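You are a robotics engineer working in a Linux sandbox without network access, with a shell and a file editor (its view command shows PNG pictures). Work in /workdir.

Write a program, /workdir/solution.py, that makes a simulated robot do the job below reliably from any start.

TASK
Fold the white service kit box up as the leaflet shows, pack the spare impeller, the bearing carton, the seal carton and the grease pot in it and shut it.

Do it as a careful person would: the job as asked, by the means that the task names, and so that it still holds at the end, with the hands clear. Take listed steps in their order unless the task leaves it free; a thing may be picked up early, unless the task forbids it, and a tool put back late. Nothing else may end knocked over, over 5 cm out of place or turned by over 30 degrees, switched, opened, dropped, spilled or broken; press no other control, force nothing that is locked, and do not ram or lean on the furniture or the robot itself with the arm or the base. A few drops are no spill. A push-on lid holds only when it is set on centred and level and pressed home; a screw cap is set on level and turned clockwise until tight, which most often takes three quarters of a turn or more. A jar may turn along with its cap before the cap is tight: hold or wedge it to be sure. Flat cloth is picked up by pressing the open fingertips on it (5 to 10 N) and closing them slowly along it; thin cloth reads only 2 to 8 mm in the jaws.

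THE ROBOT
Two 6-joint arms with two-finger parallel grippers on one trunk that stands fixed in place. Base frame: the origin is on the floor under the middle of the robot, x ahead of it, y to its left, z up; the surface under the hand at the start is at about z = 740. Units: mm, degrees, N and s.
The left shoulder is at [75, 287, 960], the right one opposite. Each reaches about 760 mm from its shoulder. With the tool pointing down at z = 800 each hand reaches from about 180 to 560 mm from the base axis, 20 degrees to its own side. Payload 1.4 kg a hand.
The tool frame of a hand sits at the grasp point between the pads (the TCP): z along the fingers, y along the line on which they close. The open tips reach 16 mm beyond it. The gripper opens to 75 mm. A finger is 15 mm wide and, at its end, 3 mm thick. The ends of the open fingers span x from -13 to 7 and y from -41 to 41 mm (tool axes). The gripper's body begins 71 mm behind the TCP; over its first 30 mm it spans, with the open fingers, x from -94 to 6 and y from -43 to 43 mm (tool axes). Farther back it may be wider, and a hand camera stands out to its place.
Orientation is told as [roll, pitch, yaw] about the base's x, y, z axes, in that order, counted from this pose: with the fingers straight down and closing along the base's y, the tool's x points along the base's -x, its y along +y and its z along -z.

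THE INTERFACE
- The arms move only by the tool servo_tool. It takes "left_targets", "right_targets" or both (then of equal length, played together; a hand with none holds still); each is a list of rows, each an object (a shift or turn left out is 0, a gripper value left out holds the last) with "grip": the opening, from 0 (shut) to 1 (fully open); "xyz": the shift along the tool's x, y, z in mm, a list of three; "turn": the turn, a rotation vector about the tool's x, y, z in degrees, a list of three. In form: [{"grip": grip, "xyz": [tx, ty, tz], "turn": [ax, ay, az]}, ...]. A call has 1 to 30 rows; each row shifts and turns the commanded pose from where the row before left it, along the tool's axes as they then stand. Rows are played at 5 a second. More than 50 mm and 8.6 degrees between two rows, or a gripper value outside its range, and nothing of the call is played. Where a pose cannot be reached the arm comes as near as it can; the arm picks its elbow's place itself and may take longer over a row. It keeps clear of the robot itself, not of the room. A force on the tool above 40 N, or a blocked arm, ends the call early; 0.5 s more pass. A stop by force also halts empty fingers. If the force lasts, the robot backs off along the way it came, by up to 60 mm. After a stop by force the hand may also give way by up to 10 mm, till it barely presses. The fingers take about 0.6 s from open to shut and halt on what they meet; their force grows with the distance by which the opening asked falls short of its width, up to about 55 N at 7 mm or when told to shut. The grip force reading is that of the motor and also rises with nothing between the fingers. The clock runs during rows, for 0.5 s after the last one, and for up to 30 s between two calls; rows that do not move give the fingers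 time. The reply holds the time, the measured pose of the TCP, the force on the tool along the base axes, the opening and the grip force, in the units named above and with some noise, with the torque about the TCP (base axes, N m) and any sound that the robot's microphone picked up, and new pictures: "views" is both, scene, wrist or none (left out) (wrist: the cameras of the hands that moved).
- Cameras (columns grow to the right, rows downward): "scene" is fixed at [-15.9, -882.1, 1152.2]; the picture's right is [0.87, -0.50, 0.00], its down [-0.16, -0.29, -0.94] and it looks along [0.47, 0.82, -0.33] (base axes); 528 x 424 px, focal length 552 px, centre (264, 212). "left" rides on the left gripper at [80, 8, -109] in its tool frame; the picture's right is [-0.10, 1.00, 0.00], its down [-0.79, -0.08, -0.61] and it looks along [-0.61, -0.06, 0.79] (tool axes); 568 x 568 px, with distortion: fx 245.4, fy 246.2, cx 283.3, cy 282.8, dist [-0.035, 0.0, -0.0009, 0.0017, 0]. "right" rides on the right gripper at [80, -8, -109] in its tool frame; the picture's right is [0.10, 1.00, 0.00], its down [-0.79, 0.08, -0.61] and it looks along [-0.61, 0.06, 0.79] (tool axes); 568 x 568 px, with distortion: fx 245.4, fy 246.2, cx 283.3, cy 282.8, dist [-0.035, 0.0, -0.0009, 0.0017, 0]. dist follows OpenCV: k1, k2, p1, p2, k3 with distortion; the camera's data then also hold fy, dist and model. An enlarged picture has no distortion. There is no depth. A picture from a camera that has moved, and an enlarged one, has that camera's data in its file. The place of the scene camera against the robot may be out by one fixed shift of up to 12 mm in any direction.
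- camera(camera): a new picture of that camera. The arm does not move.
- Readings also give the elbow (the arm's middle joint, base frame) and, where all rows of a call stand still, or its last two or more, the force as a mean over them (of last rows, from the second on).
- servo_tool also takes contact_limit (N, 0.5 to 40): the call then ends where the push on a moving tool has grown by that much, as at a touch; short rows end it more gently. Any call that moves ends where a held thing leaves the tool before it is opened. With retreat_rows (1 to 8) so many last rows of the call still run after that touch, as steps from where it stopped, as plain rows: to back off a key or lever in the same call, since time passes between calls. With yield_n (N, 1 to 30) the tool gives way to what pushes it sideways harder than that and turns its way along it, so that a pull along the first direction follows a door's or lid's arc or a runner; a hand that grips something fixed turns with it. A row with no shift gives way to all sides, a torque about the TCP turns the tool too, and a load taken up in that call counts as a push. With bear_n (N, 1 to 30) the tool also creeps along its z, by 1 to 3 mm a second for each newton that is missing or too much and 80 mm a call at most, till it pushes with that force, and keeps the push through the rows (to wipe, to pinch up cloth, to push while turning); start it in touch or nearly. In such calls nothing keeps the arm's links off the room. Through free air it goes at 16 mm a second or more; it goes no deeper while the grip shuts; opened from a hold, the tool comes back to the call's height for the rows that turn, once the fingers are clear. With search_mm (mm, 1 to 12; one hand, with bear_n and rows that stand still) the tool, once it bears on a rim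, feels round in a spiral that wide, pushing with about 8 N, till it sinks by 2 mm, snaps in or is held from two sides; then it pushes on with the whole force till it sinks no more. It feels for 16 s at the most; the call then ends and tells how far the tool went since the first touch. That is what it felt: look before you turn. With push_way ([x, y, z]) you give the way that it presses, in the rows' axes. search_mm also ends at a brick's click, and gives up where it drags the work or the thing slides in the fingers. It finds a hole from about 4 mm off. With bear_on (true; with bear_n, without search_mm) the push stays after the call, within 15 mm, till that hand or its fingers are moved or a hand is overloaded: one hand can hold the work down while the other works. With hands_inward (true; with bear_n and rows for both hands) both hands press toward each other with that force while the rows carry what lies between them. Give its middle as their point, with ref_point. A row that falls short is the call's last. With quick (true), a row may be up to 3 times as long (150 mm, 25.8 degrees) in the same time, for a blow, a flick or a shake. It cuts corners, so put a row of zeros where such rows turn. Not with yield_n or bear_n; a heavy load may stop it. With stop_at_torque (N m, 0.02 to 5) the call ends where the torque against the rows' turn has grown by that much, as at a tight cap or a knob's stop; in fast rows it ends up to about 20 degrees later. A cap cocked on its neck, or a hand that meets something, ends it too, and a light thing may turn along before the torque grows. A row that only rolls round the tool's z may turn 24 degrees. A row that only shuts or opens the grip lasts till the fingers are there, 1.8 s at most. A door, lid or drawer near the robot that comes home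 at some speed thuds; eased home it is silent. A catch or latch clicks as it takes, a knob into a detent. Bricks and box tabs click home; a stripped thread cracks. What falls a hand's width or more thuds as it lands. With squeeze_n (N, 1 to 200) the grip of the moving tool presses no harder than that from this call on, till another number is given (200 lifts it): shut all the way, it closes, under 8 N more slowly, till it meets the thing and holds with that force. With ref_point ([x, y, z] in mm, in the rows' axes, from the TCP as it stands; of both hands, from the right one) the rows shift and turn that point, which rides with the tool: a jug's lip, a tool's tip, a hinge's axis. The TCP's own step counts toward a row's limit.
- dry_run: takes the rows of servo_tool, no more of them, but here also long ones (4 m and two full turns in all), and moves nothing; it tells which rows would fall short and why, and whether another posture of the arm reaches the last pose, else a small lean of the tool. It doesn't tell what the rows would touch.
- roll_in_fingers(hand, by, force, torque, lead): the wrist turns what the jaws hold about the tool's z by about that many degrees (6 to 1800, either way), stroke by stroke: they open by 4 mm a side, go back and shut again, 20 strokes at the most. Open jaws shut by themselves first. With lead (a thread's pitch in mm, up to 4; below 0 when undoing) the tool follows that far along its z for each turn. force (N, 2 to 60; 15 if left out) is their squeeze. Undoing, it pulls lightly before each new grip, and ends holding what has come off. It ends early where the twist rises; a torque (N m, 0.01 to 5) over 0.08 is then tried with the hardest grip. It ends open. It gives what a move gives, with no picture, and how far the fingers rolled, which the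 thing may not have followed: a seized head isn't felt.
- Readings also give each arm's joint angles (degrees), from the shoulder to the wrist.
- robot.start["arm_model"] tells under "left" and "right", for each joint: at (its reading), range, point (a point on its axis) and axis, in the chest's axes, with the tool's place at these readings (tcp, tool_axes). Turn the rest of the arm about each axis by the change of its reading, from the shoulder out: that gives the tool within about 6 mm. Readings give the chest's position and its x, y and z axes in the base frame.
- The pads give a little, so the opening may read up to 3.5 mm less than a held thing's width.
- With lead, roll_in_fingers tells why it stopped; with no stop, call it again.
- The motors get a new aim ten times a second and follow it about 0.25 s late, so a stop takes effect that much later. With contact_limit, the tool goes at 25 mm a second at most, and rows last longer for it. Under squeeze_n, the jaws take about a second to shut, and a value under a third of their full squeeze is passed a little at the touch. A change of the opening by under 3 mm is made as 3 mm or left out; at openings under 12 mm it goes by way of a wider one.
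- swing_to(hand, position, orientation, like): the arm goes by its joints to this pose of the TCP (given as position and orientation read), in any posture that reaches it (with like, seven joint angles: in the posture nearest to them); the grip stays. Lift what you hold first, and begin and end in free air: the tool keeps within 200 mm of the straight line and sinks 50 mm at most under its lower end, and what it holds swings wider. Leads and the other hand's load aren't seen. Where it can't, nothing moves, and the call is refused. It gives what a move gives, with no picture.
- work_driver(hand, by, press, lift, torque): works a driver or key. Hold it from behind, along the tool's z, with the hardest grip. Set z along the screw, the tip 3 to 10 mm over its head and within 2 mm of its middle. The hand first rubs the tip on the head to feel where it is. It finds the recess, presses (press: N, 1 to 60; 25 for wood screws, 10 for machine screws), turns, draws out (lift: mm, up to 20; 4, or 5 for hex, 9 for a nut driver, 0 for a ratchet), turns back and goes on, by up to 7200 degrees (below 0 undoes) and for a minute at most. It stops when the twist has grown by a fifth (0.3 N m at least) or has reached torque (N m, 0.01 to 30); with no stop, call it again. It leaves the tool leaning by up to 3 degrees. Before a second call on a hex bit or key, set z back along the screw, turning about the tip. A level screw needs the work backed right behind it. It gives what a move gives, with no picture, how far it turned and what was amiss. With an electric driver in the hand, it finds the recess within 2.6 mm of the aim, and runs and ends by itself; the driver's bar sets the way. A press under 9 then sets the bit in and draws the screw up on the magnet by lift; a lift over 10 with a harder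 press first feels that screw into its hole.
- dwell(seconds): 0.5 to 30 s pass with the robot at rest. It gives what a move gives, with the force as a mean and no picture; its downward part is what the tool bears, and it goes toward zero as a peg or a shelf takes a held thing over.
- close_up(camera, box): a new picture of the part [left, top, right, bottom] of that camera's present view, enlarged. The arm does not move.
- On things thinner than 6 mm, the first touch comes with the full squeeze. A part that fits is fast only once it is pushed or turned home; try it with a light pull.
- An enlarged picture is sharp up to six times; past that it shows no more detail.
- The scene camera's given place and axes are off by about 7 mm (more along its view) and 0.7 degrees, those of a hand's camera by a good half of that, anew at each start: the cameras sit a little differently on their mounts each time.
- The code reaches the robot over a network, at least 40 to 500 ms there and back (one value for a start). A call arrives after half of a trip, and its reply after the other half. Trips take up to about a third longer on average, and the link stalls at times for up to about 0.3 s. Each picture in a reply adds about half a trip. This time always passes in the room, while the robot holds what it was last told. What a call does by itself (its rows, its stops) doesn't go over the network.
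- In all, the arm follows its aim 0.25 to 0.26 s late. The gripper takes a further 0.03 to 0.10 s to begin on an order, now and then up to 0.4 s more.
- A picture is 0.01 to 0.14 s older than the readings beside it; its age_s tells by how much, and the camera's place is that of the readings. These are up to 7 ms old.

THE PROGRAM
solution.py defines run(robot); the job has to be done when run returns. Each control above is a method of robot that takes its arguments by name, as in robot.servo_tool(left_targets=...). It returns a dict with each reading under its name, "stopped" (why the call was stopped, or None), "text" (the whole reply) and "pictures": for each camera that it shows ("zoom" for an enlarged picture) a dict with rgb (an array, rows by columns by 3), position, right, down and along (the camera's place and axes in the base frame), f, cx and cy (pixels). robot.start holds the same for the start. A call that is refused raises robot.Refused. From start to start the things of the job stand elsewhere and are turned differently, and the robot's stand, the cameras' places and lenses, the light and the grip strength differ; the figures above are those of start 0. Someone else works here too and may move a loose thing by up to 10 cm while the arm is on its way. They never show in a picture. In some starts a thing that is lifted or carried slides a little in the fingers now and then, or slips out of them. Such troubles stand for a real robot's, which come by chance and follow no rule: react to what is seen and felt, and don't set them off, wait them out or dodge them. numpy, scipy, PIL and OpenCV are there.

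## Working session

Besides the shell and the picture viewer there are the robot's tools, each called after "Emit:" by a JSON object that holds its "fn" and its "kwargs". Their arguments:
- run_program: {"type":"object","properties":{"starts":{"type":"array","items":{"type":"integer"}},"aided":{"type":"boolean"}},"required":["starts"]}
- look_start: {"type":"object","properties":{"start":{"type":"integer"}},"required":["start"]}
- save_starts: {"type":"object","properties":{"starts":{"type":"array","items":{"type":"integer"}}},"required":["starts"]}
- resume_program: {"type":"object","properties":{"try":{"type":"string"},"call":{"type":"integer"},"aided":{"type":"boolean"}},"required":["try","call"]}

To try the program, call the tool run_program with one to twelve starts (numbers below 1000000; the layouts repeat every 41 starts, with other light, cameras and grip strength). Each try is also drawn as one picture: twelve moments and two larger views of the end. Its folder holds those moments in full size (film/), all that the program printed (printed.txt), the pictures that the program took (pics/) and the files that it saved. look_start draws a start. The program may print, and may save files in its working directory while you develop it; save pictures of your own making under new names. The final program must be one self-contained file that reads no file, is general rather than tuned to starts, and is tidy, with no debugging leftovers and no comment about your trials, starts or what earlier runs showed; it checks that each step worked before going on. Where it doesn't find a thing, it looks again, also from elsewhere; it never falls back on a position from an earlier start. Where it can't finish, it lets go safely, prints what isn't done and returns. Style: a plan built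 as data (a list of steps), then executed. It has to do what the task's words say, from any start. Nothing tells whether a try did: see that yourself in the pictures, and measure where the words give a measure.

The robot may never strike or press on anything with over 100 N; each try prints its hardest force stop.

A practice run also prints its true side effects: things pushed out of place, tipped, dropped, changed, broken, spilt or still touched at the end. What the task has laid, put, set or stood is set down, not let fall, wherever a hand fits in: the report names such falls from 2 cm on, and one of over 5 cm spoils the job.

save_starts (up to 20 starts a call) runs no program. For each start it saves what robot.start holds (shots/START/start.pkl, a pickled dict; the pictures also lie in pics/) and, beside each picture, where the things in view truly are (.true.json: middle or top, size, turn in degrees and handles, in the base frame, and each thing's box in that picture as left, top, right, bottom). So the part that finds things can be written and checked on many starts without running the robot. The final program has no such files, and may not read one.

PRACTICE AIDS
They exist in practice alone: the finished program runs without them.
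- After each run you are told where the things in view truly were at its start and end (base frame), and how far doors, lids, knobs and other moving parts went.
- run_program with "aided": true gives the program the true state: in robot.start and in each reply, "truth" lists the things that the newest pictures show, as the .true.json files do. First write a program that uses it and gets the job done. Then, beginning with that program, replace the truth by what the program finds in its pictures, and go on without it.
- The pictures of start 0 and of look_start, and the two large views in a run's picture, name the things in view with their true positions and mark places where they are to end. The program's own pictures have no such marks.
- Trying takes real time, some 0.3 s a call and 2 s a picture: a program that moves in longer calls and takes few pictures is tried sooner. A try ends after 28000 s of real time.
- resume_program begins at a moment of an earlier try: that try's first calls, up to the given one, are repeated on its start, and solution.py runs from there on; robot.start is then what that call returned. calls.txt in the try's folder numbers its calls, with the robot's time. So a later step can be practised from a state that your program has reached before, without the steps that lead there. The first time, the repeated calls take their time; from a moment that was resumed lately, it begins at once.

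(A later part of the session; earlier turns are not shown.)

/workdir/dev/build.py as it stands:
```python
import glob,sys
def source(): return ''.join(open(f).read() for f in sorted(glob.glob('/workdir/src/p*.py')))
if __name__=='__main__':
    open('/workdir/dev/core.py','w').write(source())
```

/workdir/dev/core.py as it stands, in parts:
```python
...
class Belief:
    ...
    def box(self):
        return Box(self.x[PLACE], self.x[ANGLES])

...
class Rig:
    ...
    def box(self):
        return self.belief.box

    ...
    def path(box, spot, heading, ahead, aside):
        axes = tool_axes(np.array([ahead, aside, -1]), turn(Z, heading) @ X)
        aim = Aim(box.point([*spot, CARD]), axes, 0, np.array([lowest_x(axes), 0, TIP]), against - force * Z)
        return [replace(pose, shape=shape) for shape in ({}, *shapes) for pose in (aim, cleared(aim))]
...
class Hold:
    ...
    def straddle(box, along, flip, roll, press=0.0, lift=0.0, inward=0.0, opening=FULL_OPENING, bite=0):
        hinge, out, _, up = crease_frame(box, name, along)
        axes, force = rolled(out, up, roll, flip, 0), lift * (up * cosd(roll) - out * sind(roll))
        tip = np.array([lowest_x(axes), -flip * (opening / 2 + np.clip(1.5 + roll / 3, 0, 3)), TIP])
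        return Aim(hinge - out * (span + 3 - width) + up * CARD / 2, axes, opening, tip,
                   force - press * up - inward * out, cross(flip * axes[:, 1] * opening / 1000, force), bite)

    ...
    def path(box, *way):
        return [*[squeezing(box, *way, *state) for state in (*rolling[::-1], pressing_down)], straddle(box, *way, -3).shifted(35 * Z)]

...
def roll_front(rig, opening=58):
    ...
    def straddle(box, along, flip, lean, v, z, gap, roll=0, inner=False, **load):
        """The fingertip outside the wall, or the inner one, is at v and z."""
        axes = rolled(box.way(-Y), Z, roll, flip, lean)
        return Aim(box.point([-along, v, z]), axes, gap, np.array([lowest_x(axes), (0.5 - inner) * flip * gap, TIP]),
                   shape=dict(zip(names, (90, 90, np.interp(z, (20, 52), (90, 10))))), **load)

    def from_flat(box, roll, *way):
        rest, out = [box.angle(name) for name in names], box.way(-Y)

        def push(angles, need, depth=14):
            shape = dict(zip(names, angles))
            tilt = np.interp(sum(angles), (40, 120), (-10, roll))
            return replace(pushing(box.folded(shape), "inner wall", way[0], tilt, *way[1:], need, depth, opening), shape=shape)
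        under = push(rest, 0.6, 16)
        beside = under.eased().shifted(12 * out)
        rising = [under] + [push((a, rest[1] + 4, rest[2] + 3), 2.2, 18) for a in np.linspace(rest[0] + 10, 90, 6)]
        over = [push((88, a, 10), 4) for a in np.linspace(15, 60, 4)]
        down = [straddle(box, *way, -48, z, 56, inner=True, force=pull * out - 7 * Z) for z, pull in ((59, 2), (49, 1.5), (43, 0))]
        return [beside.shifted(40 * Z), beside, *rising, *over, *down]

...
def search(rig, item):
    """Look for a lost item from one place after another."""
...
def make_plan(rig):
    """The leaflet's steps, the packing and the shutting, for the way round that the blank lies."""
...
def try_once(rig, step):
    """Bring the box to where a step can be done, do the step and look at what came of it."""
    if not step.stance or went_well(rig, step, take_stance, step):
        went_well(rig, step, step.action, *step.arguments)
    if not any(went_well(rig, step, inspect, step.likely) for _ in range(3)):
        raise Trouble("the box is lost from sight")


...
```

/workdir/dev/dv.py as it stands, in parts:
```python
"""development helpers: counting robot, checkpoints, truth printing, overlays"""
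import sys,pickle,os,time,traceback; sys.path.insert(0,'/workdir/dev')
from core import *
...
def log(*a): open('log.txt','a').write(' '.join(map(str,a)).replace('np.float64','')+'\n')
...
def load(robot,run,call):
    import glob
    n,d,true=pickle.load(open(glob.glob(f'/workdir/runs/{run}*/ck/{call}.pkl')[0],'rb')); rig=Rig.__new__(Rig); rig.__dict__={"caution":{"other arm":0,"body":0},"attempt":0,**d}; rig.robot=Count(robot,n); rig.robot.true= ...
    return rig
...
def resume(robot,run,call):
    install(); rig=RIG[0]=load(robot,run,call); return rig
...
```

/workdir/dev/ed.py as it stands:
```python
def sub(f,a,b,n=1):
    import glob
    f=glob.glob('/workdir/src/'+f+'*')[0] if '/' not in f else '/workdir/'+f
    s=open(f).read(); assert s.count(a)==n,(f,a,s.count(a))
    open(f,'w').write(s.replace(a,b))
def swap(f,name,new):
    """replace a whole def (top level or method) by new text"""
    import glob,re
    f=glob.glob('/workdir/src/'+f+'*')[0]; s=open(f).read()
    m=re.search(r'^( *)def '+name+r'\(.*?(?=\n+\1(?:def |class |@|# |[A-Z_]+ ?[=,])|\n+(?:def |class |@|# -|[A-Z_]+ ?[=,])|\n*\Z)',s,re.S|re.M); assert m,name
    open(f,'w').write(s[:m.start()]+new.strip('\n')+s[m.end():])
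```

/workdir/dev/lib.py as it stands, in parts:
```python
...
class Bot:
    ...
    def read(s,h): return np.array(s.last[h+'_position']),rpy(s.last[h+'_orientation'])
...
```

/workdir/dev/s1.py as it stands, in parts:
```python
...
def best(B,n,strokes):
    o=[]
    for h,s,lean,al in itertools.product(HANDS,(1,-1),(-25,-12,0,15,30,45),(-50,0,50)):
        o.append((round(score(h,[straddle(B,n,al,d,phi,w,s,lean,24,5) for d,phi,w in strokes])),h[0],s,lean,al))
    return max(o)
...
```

```bash
cd /workdir; for r in 091_start55 091_start54 091_start52; do n=$(grep "STEP.*roll" runs/$r/log.txt | awk '{print $2}'); echo == $r; grep -B1 "STEP.*roll" runs/$r/log.txt | head -1 | cut -c1-100;  bash dev/seg $r $((n+14)) $((n+48)) 140 | awk '/^SEEN/{exit} {print}' | grep -v tr | tail -n +3; done
```

```text
== 091_start55
SEEN 390 t823 s0.80 FW=16 IW=0 WT=-0 @384,27,-174 d-8,1,-0
406ro l@11,-80,95 e-4,7,2 r2,0,-0 F-2,3,2 w58/0 FW=90 LFE=90
407ro l@11,-72,94 e-4,6,-2 r2,0,0 F-1,6,0 w58/0 IW=10 WT=12 RFE=98 LFE=101
408ro l@11,-63,90 e-4,3,-1 F-1,5,-2 w58/0 IW=13 WT=19 FW=92 RFE=104 LFE=108
409ro l@12,-54,83 e-3,3,-1 F-1,3,-4 w58/0 WT=34
410ro l@11,-46,72 e-4,3,-1 F-1,3,-3 w58/0 WT=50
411ro l@13,-52,57 e-2,-4,-2 F1,-1,-6 w55/0 WT=75 FW=86 RFE=93 RS=86 LFE=92 LS=86
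412ro l@13,-54,46 e-2,-6,-3 F0,-1,-7 w55/0 WT=92 FW=83 RFE=89 LFE=89 RS=90 LS=90
413ro l@13,-54,43 e-2,-6,-0 F0,1,-10 w55/0 WT=89 IW=25
414ro l@10,-91,12 e-5,-4,3 F-1,3,-6 w30/3 IW=59 FW=89 WT=97
415ro l@10,-89,12 e-5,-1,1 F-1,2,-1 w9/43 IW=111 FW=90 WT=69
416ro l@10,-88,12 e-5,0,1 r-2,1,-1 F4,-8,-2 w10/46 IW=113 WT=66
417ro l@11,-91,11 e-4,-3,0 r0,0,2 F-1,4,-8 w13/12 IW=103 WT=78 RS=89 LS=89
418ro l@11,-89,10 e-4,-1,-1 r0,0,2 F1,4,-18 w14/13
419ro l@17,-92,18 e2,-2,-2 F-1,-1,2 w17/0 IW=100
420ro l@17,-90,17 e2,-2,-0 r0,-2,1 F-4,2,-10 w10/40 IW=103
421ro l@17,-88,17 e2,0,-0 r-2,0,-1 F2,-7,-2 w10/44 IW=108 WT=72
422ro l@17,-90,16 e2,-2,-1 F-2,4,-7 w14/9 IW=102 WT=78
423ro l@17,-89,13 e2,-1,-4 r0,-1,2 F2,2,-15 w14/11
SOUND 424 ['heard: click, click']
424ro l@16,-92,19 e1,-2,-1 F0,0,1 w16/0 IW=100
425ro l@13,-78,69 e-2,6,3 F-1,1,1 w0/39
426ro l@18,-81,52 e3,2,-2 F-1,-1,-20 w0/39 WT=84 IW=96
427ro l@23,-80,94 e-6,4,3 F1,0,2 w0/39
428__ r@12,69,73 e-4,3,-5 F0,1,0 w0/43
== 091_start54
SEEN 290 t644 s0.76 FW=17 IW=-0 RBE=80/89 WT=-0 @392,23,-179 d-9,2,1
306ro l@13,-80,96 e-2,8,2 r2,0,0 F-2,2,0 w57/0 WT=7 FW=91 LFE=91
307ro l@12,-70,95 e-3,7,-1 r2,0,0 F-2,4,1 w57/0 IW=10 WT=12 FW=92 RFE=108 LFE=102
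308ro l@12,-63,92 e-3,3,1 F-2,5,-2 w57/0 IW=13 WT=17 RFE=118 LFE=107 LS=80
309ro l@13,-54,84 e-2,3,1 F-1,5,-3 w57/0 WT=31
310ro l@12,-46,75 e-3,4,1 F-1,4,-4 w57/0 WT=47
311ro l@14,-45,58 e-1,3,-1 F0,-2,-7 w55/2 WT=70 IW=15 FW=89 RFE=102 RS=85 LFE=103 LS=85
312ro l@13,-46,47 e-2,2,-2 F1,-1,-6 w55/1 WT=87 FW=87 RFE=99 LFE=98 RS=90 LS=90
313ro l@13,-46,43 e-2,2,0 F1,0,-8 w55/0 WT=92 RFE=98 LFE=96 RS=92 LS=91
316pl l@11,-91,13 e-4,-3,4 F-1,3,-6 w29/3 r@19,51,3 e-1,-1,1 F0,2,-19 w0/40 IW=59 FW=90 WT=98 RFE=90 LFE=90 RS=90
316pl l@11,-91,13 e-4,-3,4 F-1,3,-6 w29/3 r@19,51,3 e-1,-1,1 F0,2,-19 w0/40
316ro l@11,-91,13 e-4,-3,4 F-1,3,-6 w29/3
317ro l@11,-88,13 e-4,0,2 r2,0,1 F0,2,-2 w9/38 box393,22,741,-179,0 IW=111 WT=69 RS=89 LS=90
318ro l@11,-87,12 e-4,1,1 r-2,2,-1 F4,-7,-4 w9/46 IW=112 WT=68
SOUND 319 ['heard: click, click']
319ro l@11,-89,12 e-4,-1,1 F0,3,-8 w14/9 IW=101 WT=80
320ro l@14,-80,67 e-1,3,1 F-1,1,-1 w0/44 IW=100
321ro l@17,-78,52 e2,5,-2 F-1,0,-22 w0/44 WT=85 IW=94
322ro l@25,-80,93 e-3,4,2 F0,0,-0 w0/44
323__ r@9,68,79 e-4,-1,0 F0,0,1 w0/39
== 091_start52
SEEN 322 t671 s0.79 FW=15 IW=-0 WT=-0 @384,27,-180 d-1,-1,-0
338ro l@14,-82,92 e-1,6,-2 F-2,2,0 w58/0 FW=90
339ro l@14,-75,90 e-1,2,-5 F-2,6,2 w58/0 IW=10 WT=12
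340ro l@14,-67,87 e-1,-1,-4 F-1,6,-1 w58/0 IW=13 WT=21 RFE=92 LFE=94
341ro l@14,-58,80 e-1,-1,-4 F-1,4,-3 w58/0 WT=37
342ro l@13,-51,69 e-2,-1,-4 F-2,4,-3 w58/0 WT=54 RFE=94
343ro l@13,-52,50 e-2,-4,-9 r-2,0,1 F1,-2,-6 w55/0 WT=89 FW=84 RFE=90 LFE=89 RS=89 LS=89
344ro l@13,-52,45 e-2,-4,-4 r-2,0,1 F0,0,-8 w55/0 WT=92 IW=17 RS=90 LS=90
345ro l@13,-55,39 e-2,-7,-4 r-2,0,1 F1,1,-9 w55/0 WT=88 IW=33 FW=86
346ro l@11,-92,12 e-4,-5,3 r-1,0,2 F-3,3,-7 w30/3 IW=61 FW=89 WT=97
347ro l@11,-88,11 e-4,0,0 F0,2,-2 w9/37 IW=111 FW=90 WT=69
348ro l@10,-87,10 e-5,1,-1 r-2,1,-1 F4,-7,-2 w9/46 IW=114 WT=66
SOUND 349 ['heard: click, click']
349ro l@10,-91,11 e-5,-3,-0 r0,0,2 F0,4,-8 w14/12 IW=101 WT=80
350ro l@14,-81,65 e-1,2,-1 F-1,1,-1 w0/44
351ro l@14,-81,53 e-1,2,-1 F-2,0,-23 w0/44 WT=89 IW=91
352ro l@25,-81,93 e-4,3,1 F-1,1,0 w0/44
353__ r@10,64,77 e-2,-3,-1 F-1,1,1 w0/41
```

```bash
cd /workdir; cat > /tmp/e5.py <<'EOF'
import sys; sys.path.insert(0,'/workdir/dev')
from ed import *
sub('p4','''        down = [straddle(box, *way, -48, z, 56, inner=True, force=pull * out - 7 * Z) for z, pull in ((59, 2), (49, 1.5), (43, 0))]
''','''        down = [straddle(box, *way, v, z, 56, inner=True, force=pull * out - 7 * Z)     # leaning out, the wall top clears the ears
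                for v, z, pull in ((-56, 69, 2), (-57, 59, 2), (-56, 49, 1.5), (-52, 43, 0))]
''')
EOF
python3 /tmp/e5.py; python3 dev/build.py; cat > solution.py <<'EOF'
import sys; sys.path.insert(0,'/workdir/dev')
from dv import *
import glob
def run(robot):
    t=robot.start['time']; best=None
    for run,call in (('091_start60',321),('091_start63',408),('091_start54',290),('091_start55',390),('091_start52',322),('090_start51',347),('090_start44',392),('090_start48',339)):
        n,d,true=pickle.load(open(f'/workdir/runs/{run}/ck/{call}.pkl','rb'))
        e=abs(d['reply']['time']-t)
        if best is None or e<best[0]: best=e,run,call
    rig=resume(robot,*best[1:]); log('FROM',best)
    core.try_once(rig,core.make_plan(rig)[9])
EOF
cat > dev/rl <<'EOF'
#!/bin/bash
# roll digest of a run
grep -E "^(FROM|SAYS|SEEN|SOUND|CRASH)|roll_fron|play" /workdir/runs/$1/log.txt | sed -E 's/^([0-9]+) ([a-z_<>]{2})[a-z_<>]* /\1 /; s/ r-?[0-9]+,-?[0-9]+,-?[0-9]+ / /g; s/ box[-0-9,]+//' | awk -v s=${2:-10} 'NR==1||NR>s' | cut -c1-120
EOF
chmod +x dev/rl
```

```text
(no output)
```

Emit:
{"fn": "resume_program", "kwargs": {"try": "091_start60", "call": 321, "aided": true}}

```text
start 60: the program ran to its end; ended at 755 s after 41 calls; force stops 0; side effects: none; picture: runs/092_start60/film.png
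truly, at the start (base frame, mm): white service kit box middle [507.0, 74.0, 741.0], turned -171.0 degrees; spare impeller middle [546.0, 373.0, 749.0], turned -80.0 degrees; white service kit box inside top [507.0, 73.0, 743.0], turned -171.0 degrees; bearing carton middle [683.0, 306.0, 748.0], turned 131.0 degrees; seal carton middle [603.0, -396.0, 749.0], turned 13.0 degrees; grease pot middle [607.0, -314.0, 749.0], turned 91.0 degrees; white service kit box right front ear middle [369.0, 166.0, 741.0], turned to -0.0 degrees (shut 90.0, open 0.0); white service kit box right side middle [387.0, 55.0, 741.0], turned to 0.0 degrees (shut 90.0, open 0.0); white service kit box wall top middle [485.0, 214.0, 741.0], turned to -0.0 degrees (shut 90.0, open 0.0); white service kit box front wall middle [490.0, 185.0, 741.0], turned to -0.0 degrees (shut 90.0, open 0.0); white service kit box inner wall middle [481.0, 242.0, 741.0], turned to -0.0 degrees (shut 90.0, open 0.0); white service kit box right back ear middle [404.0, -55.0, 741.0], turned to 0.0 degrees (shut 90.0, open 0.0); white service kit box right lid wing middle [432.0, -163.0, 741.0], turned to 0.0 degrees (shut 90.0, open 0.0); white service kit box back wall middle [525.0, -37.0, 741.0], turned to -0.0 degrees (shut 90.0, open 0.0); white service kit box left front ear middle [610.0, 204.0, 741.0], turned to -0.0 degrees (shut 90.0, open 0.0); white service kit box lid middle [541.0, -142.0, 741.0], turned to 0.0 degrees (shut 90.0, open 0.0)
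truly, at the end (base frame, mm): white service kit box middle [395.0, 26.0, 741.0], turned -179.0 degrees; spare impeller middle [546.0, 373.0, 749.0], turned -80.0 degrees; white service kit box inside top [395.0, 25.0, 743.0], turned -179.0 degrees; bearing carton middle [404.0, 441.0, 748.0], turned 61.0 degrees; seal carton middle [603.0, -396.0, 749.0], turned 13.0 degrees; grease pot middle [420.0, -462.0, 749.0], turned -179.0 degrees; white service kit box lid flap middle [399.0, -295.0, 742.0], turned to 0.2 degrees (shut 90.0, open 0.0); white service kit box right lid wing middle [286.0, -198.0, 742.0], turned to 0.1 degrees (shut 90.0, open 0.0); white service kit box lid middle [397.0, -193.0, 742.0], turned to -0.1 degrees (shut 90.0, open 0.0); white service kit box wall top middle [393.0, 110.0, 793.0], turned to 85.0 degrees (shut 90.0, open 0.0); white service kit box right front ear middle [326.0, 109.0, 768.0], turned to 89.6 degrees (shut 90.0, open 0.0); white service kit box front wall middle [393.0, 113.0, 767.0], turned to 89.5 degrees (shut 90.0, open 0.0); white service kit box inner wall middle [394.0, 106.0, 768.0], turned to 94.2 degrees (shut 90.0, open 0.0); white service kit box right back ear middle [327.0, -58.0, 768.0], turned to 90.5 degrees (shut 90.0, open 0.0); white service kit box left lid wing middle [509.0, -195.0, 742.0], turned to 1.1 degrees (shut 90.0, open 0.0); white service kit box back wall middle [396.0, -86.0, 742.0], turned to 0.1 degrees (shut 90.0, open 0.0)
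truly, parts that move: white service kit box right front ear turns from 90 (shut) to 0 (open) degrees: -0 at the start, -6.8 to 154.9 on the way, 89.6 at the end; white service kit box right side turns from 90 (shut) to 0 (open) degrees: 0 at the start, 0 to 137.9 on the way, 89 at the end; white service kit box wall top turns from 90 (shut) to 0 (open) degrees: -0 at the start, -0.1 to 97.8 on the way, 85 at the end; white service kit box front wall turns from 90 (shut) to 0 (open) degrees: -0 at the start, -0.1 to 92.7 on the way, 89.5 at the end; white service kit box inner wall turns from 90 (shut) to 0 (open) degrees: -0 at the start, -0 to 112.1 on the way, 94.2 at the end; white service kit box right back ear turns from 90 (shut) to 0 (open) degrees: 0 at the start, -6.8 to 154.7 on the way, 90.5 at the end; white service kit box right lid wing turns from 90 (shut) to 0 (open) degrees: 0 at the start, 0 to 0.2 on the way, 0.1 at the end; white service kit box back wall turns from 90 (shut) to 0 (open) degrees: -0 at the start, -1.3 to 2.6 on the way, 0.1 at the end
```

Emit:
{"fn": "resume_program", "kwargs": {"try": "091_start63", "call": 408, "aided": true}}

```text
start 63: the program ran to its end; ended at 925 s after 42 calls; force stops 0; side effects: none; picture: runs/093_start63/film.png
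truly, at the start (base frame, mm): white service kit box middle [435.0, 94.0, 741.0], turned 147.0 degrees; spare impeller middle [540.0, 331.0, 749.0], turned -57.0 degrees; white service kit box inside top [434.0, 93.0, 743.0], turned 147.0 degrees; bearing carton middle [343.0, 387.0, 748.0], turned -159.0 degrees; seal carton middle [440.0, -268.0, 749.0], turned -94.0 degrees; grease pot middle [606.0, -367.0, 749.0], turned 10.0 degrees; white service kit box lid middle [315.0, -89.0, 741.0], turned to 0.0 degrees (shut 90.0, open 0.0); white service kit box left lid wing middle [407.0, -153.0, 741.0], turned to 0.0 degrees (shut 90.0, open 0.0); white service kit box lid flap middle [259.0, -175.0, 741.0], turned to 0.0 degrees (shut 90.0, open 0.0); white service kit box back wall middle [374.0, 1.0, 741.0], turned to -0.0 degrees (shut 90.0, open 0.0); white service kit box right lid wing middle [220.0, -30.0, 741.0], turned to 0.0 degrees (shut 90.0, open 0.0); white service kit box left back ear middle [476.0, -66.0, 741.0], turned to 0.0 degrees (shut 90.0, open 0.0); white service kit box right side middle [333.0, 161.0, 741.0], turned to 0.0 degrees (shut 90.0, open 0.0); white service kit box right back ear middle [272.0, 68.0, 741.0], turned to 0.0 degrees (shut 90.0, open 0.0); white service kit box right front ear middle [395.0, 255.0, 741.0], turned to -0.0 degrees (shut 90.0, open 0.0); white service kit box left side middle [537.0, 27.0, 741.0], turned to 0.0 degrees (shut 90.0, open 0.0)
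truly, at the end (base frame, mm): white service kit box middle [390.0, 24.0, 741.0], turned -179.0 degrees; spare impeller middle [358.0, 489.0, 749.0], turned -25.0 degrees; white service kit box inside top [390.0, 23.0, 743.0], turned -179.0 degrees; bearing carton middle [343.0, 387.0, 748.0], turned -159.0 degrees; seal carton middle [375.0, -445.0, 749.0], turned 90.0 degrees; grease pot middle [606.0, -367.0, 749.0], turned 10.0 degrees; white service kit box lid flap middle [395.0, -297.0, 742.0], turned to 0.2 degrees (shut 90.0, open 0.0); white service kit box right lid wing middle [281.0, -200.0, 742.0], turned to 0.2 degrees (shut 90.0, open 0.0); white service kit box lid middle [393.0, -195.0, 742.0], turned to -0.1 degrees (shut 90.0, open 0.0); white service kit box wall top middle [389.0, 108.0, 793.0], turned to 78.8 degrees (shut 90.0, open 0.0); white service kit box right front ear middle [321.0, 107.0, 768.0], turned to 89.6 degrees (shut 90.0, open 0.0); white service kit box front wall middle [389.0, 111.0, 767.0], turned to 89.6 degrees (shut 90.0, open 0.0); white service kit box inner wall middle [389.0, 104.0, 769.0], turned to 100.3 degrees (shut 90.0, open 0.0); white service kit box right back ear middle [323.0, -60.0, 768.0], turned to 90.3 degrees (shut 90.0, open 0.0); white service kit box left lid wing middle [505.0, -197.0, 742.0], turned to 1.1 degrees (shut 90.0, open 0.0); white service kit box left front ear middle [457.0, 109.0, 768.0], turned to 89.6 degrees (shut 90.0, open 0.0)
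truly, parts that move: white service kit box lid turns from 90 (shut) to 0 (open) degrees: 0 at the start, -0.2 to 0.1 on the way, -0.1 at the end; white service kit box left lid wing turns from 90 (shut) to 0 (open) degrees: 0 at the start, 0 to 1.4 on the way, 1.1 at the end; white service kit box lid flap turns from 90 (shut) to 0 (open) degrees: 0 at the start, 0 to 0.3 on the way, 0.2 at the end; white service kit box back wall turns from 90 (shut) to 0 (open) degrees: -0 at the start, -0.9 to 3.7 on the way, 0.1 at the end; white service kit box right lid wing turns from 90 (shut) to 0 (open) degrees: 0 at the start, 0 to 0.3 on the way, 0.2 at the end; white service kit box left back ear turns from 90 (shut) to 0 (open) degrees: 0 at the start, -13.8 to 150.8 on the way, 89.4 at the end; white service kit box right side turns from 90 (shut) to 0 (open) degrees: 0 at the start, 0 to 138 on the way, 88.8 at the end; white service kit box right back ear turns from 90 (shut) to 0 (open) degrees: 0 at the start, -6.9 to 154.6 on the way, 90.3 at the end
```

```bash
cd /workdir; for r in $(ls runs | tail -2); do dev/rl $r; done
```

```text
FROM (0.20000000000004547, '091_start60', 321)
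338 l@15,-73,90 e0,4,-5 F-2,4,0 w58/0 IW=9 WT=11 FW=92 RFE=104 LFE=108
339 l@14,-66,87 e-1,0,-4 F-1,6,-2 w58/0 IW=13 WT=18 RFE=108 LFE=115
340 l@14,-55,79 e-1,1,-5 F-2,4,-3 w58/0 WT=36
341 l@14,-48,68 e-1,1,-6 F-1,3,-4 w58/0 WT=54
342 l@15,-57,62 e0,-1,-7 F2,-1,-6 w55/0 WT=60 FW=91 RFE=102 LFE=101
343 l@15,-57,56 e0,0,-3 F0,-2,-8 w55/1 WT=73 FW=89 RS=86 LS=86
344 l@15,-57,45 e0,-1,-4 F1,0,-10 w55/0 WT=93 RFE=99 LFE=98 RS=92 LS=91
345 l@15,-58,45 e0,-6,2 F-4,3,-14 w54/0 IW=14
346 l@9,-90,10 e-6,-2,1 F-1,3,-6 w32/2 IW=57 WT=98 RFE=92 LFE=92
347 l@9,-89,10 e-6,-1,-1 F1,1,-2 w9/34 IW=111 WT=69 RFE=90 LFE=90 RS=89 LS=89
348 l@9,-87,9 e-6,1,-2 F5,-6,-1 w9/47 WT=68
349 l@8,-91,10 e-7,-3,-1 F-1,4,-8 w14/12 IW=103 WT=78
350 l@9,-91,8 e-6,-3,-3 F1,3,-17 w14/14
351 l@15,-92,17 e0,-2,-3 F0,0,1 w16/0 IW=100 WT=79
352 l@15,-89,18 e0,-1,1 F-4,3,-11 w10/45 IW=102
353 l@15,-87,17 e0,1,-0 F4,-6,-4 w10/46 IW=106 WT=74
SOUND 354 ['heard: click, click']
354 l@14,-90,15 e-1,-2,-2 F-2,3,-9 w13/10 IW=101 WT=79
355 l@16,-83,66 e1,0,0 F-2,1,0 w0/44 IW=100
356 l@15,-82,54 e0,1,-0 F-1,1,-23 w0/45 WT=85 IW=94
357 l@23,-79,94 e-6,4,2 F0,1,1 w0/44
SEEN 362 t755 s0.81 FW=90 IW=94 LS=89 RS=89 WT=85/80 @395,26,-179 d0,-3,-1
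FROM (0.1999999999999318, '091_start63', 408)
425 l@13,-71,90 e-2,6,-6 F-2,6,-1 w58/0 IW=10 WT=12 FW=92 RFE=104 LFE=110
426 l@13,-64,86 e-2,3,-5 F-1,5,-3 w58/0 IW=13 WT=20 RFE=108 LFE=118
427 l@13,-56,81 e-2,1,-3 F-1,4,-3 w58/0 WT=34 RFE=110 LS=82
428 l@12,-48,70 e-3,2,-4 F-1,3,-3 w58/0 WT=52 LFE=114
429 l@14,-65,65 e-1,-9,-4 F2,-2,-7 w55/0 WT=62 IW=11 FW=85 RFE=95 LFE=93
430 l@14,-60,56 e-1,-3,-3 F-1,-2,-8 w55/1 WT=77 IW=14 FW=87 RFE=99 RS=86 LFE=97 LS=86
431 l@13,-60,48 e-2,-4,-1 F0,0,-9 w55/1 WT=94 IW=12 RFE=97 LFE=95 RS=92 LS=91
432 l@14,-60,47 e-1,-8,4 F-4,4,-15 w54/0
433 l@8,-89,15 e-7,-2,6 F-1,2,-7 w31/3 IW=56 FW=90 WT=98 RFE=90 LFE=91 RS=90
434 l@8,-89,6 e-7,-2,-3 F0,4,-8 w32/6 IW=60
435 l@8,-87,7 e-7,1,-4 F1,2,-0 w9/44 IW=111 WT=69 RS=88 LS=89
436 l@9,-86,5 e-6,2,-6 F5,-7,2 w9/45 IW=113 WT=67
437 l@9,-90,6 e-6,-2,-5 F0,5,-5 w14/12 IW=104 WT=77
438 l@9,-89,6 e-6,-1,-5 F1,3,-17 w14/13
439 l@15,-89,17 e0,1,-3 F1,0,1 w18/0 IW=101 WT=78
440 l@15,-86,17 e0,2,-0 F-2,4,-11 w9/44 IW=104 WT=77
441 l@14,-85,16 e-1,3,-1 F4,-6,-2 w10/44 IW=106 WT=74
SOUND 442 ['heard: click, click']
442 l@14,-88,17 e-1,0,-0 F-1,3,-9 w13/11 IW=101 WT=80
443 l@14,-81,65 e-1,3,-1 F-2,1,-0 w0/40
444 l@16,-83,54 e1,1,-0 F-2,-1,-23 w0/40
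445 l@26,-82,92 e-3,2,-0 F-1,1,2 w0/41
SEEN 450 t925 s0.80 FW=90 IW=100/86 LS=89 RFE=90/94 RS=89 WT=79/87 @390,24,-179 d-10,-3,-1
```

```bash
cd /workdir; head -c 300 solution.py; echo; grep -n "leaning out" -A1 src/p4_folding.py; python3 - <<'EOF'
import glob,re
for d in sorted(glob.glob('runs/090_*')+glob.glob('runs/091_*')):
    L=open(d+'/log.txt').read().split('\n'); out=[]; k=None; wt=0
    for l in L:
        if l.startswith('STEP'): on='roll' in l; k=None
        elif 'on' in dir() and on:
            if k is None and re.search(r' w(9|10)/[34]\d',l) and 'roll_fron' in l: k=int(l.split()[0])
            if l.startswith('SOUND') and k: out.append(int(l.split()[1])-k); k=None
    print(d[-2:],out,end='; ')
EOF
```

```text
import sys; sys.path.insert(0,'/workdir/dev')
from dv import *
import glob
def run(robot):
    t=robot.start['time']; best=None
    for run,call in (('091_start60',321),('091_start63',408),('091_start54',290),('091_start55',390),('091_start52',322),('090_start51',347),('090_start44',392),('090_start
457:        down = [straddle(box, *way, v, z, 56, inner=True, force=pull * out - 7 * Z)     # leaning out, the wall top clears the ears
458-                for v, z, pull in ((-56, 69, 2), (-57, 59, 2), (-56, 49, 1.5), (-52, 43, 0))]
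40 [2]; 41 [2]; 43 [2]; 44 [7]; 45 [8]; 46 [2]; 47 [3]; 48 [7]; 49 [2]; 51 [2]; 75 [4]; 78 [5]; 52 [2]; 53 [2]; 54 [2]; 55 [9]; 56 [2]; 57 [2]; 58 [4]; 59 [2]; 60 []; 61 [2]; 62 [3]; 63 []; 
```

```bash
cd /workdir; python3 dev/build.py; cp dev/core.py solution.py; wc solution.py; ls runs | tail -8; cat dev/stub_begin.py
```

```text
  2493  16333 127445 solution.py
091_start58
091_start59
091_start60
091_start61
091_start62
091_start63
092_start60
093_start63
import sys; sys.path.insert(0,'/workdir/dev')
from dv import *
def run(robot):
    carry_on(begin(robot))
```

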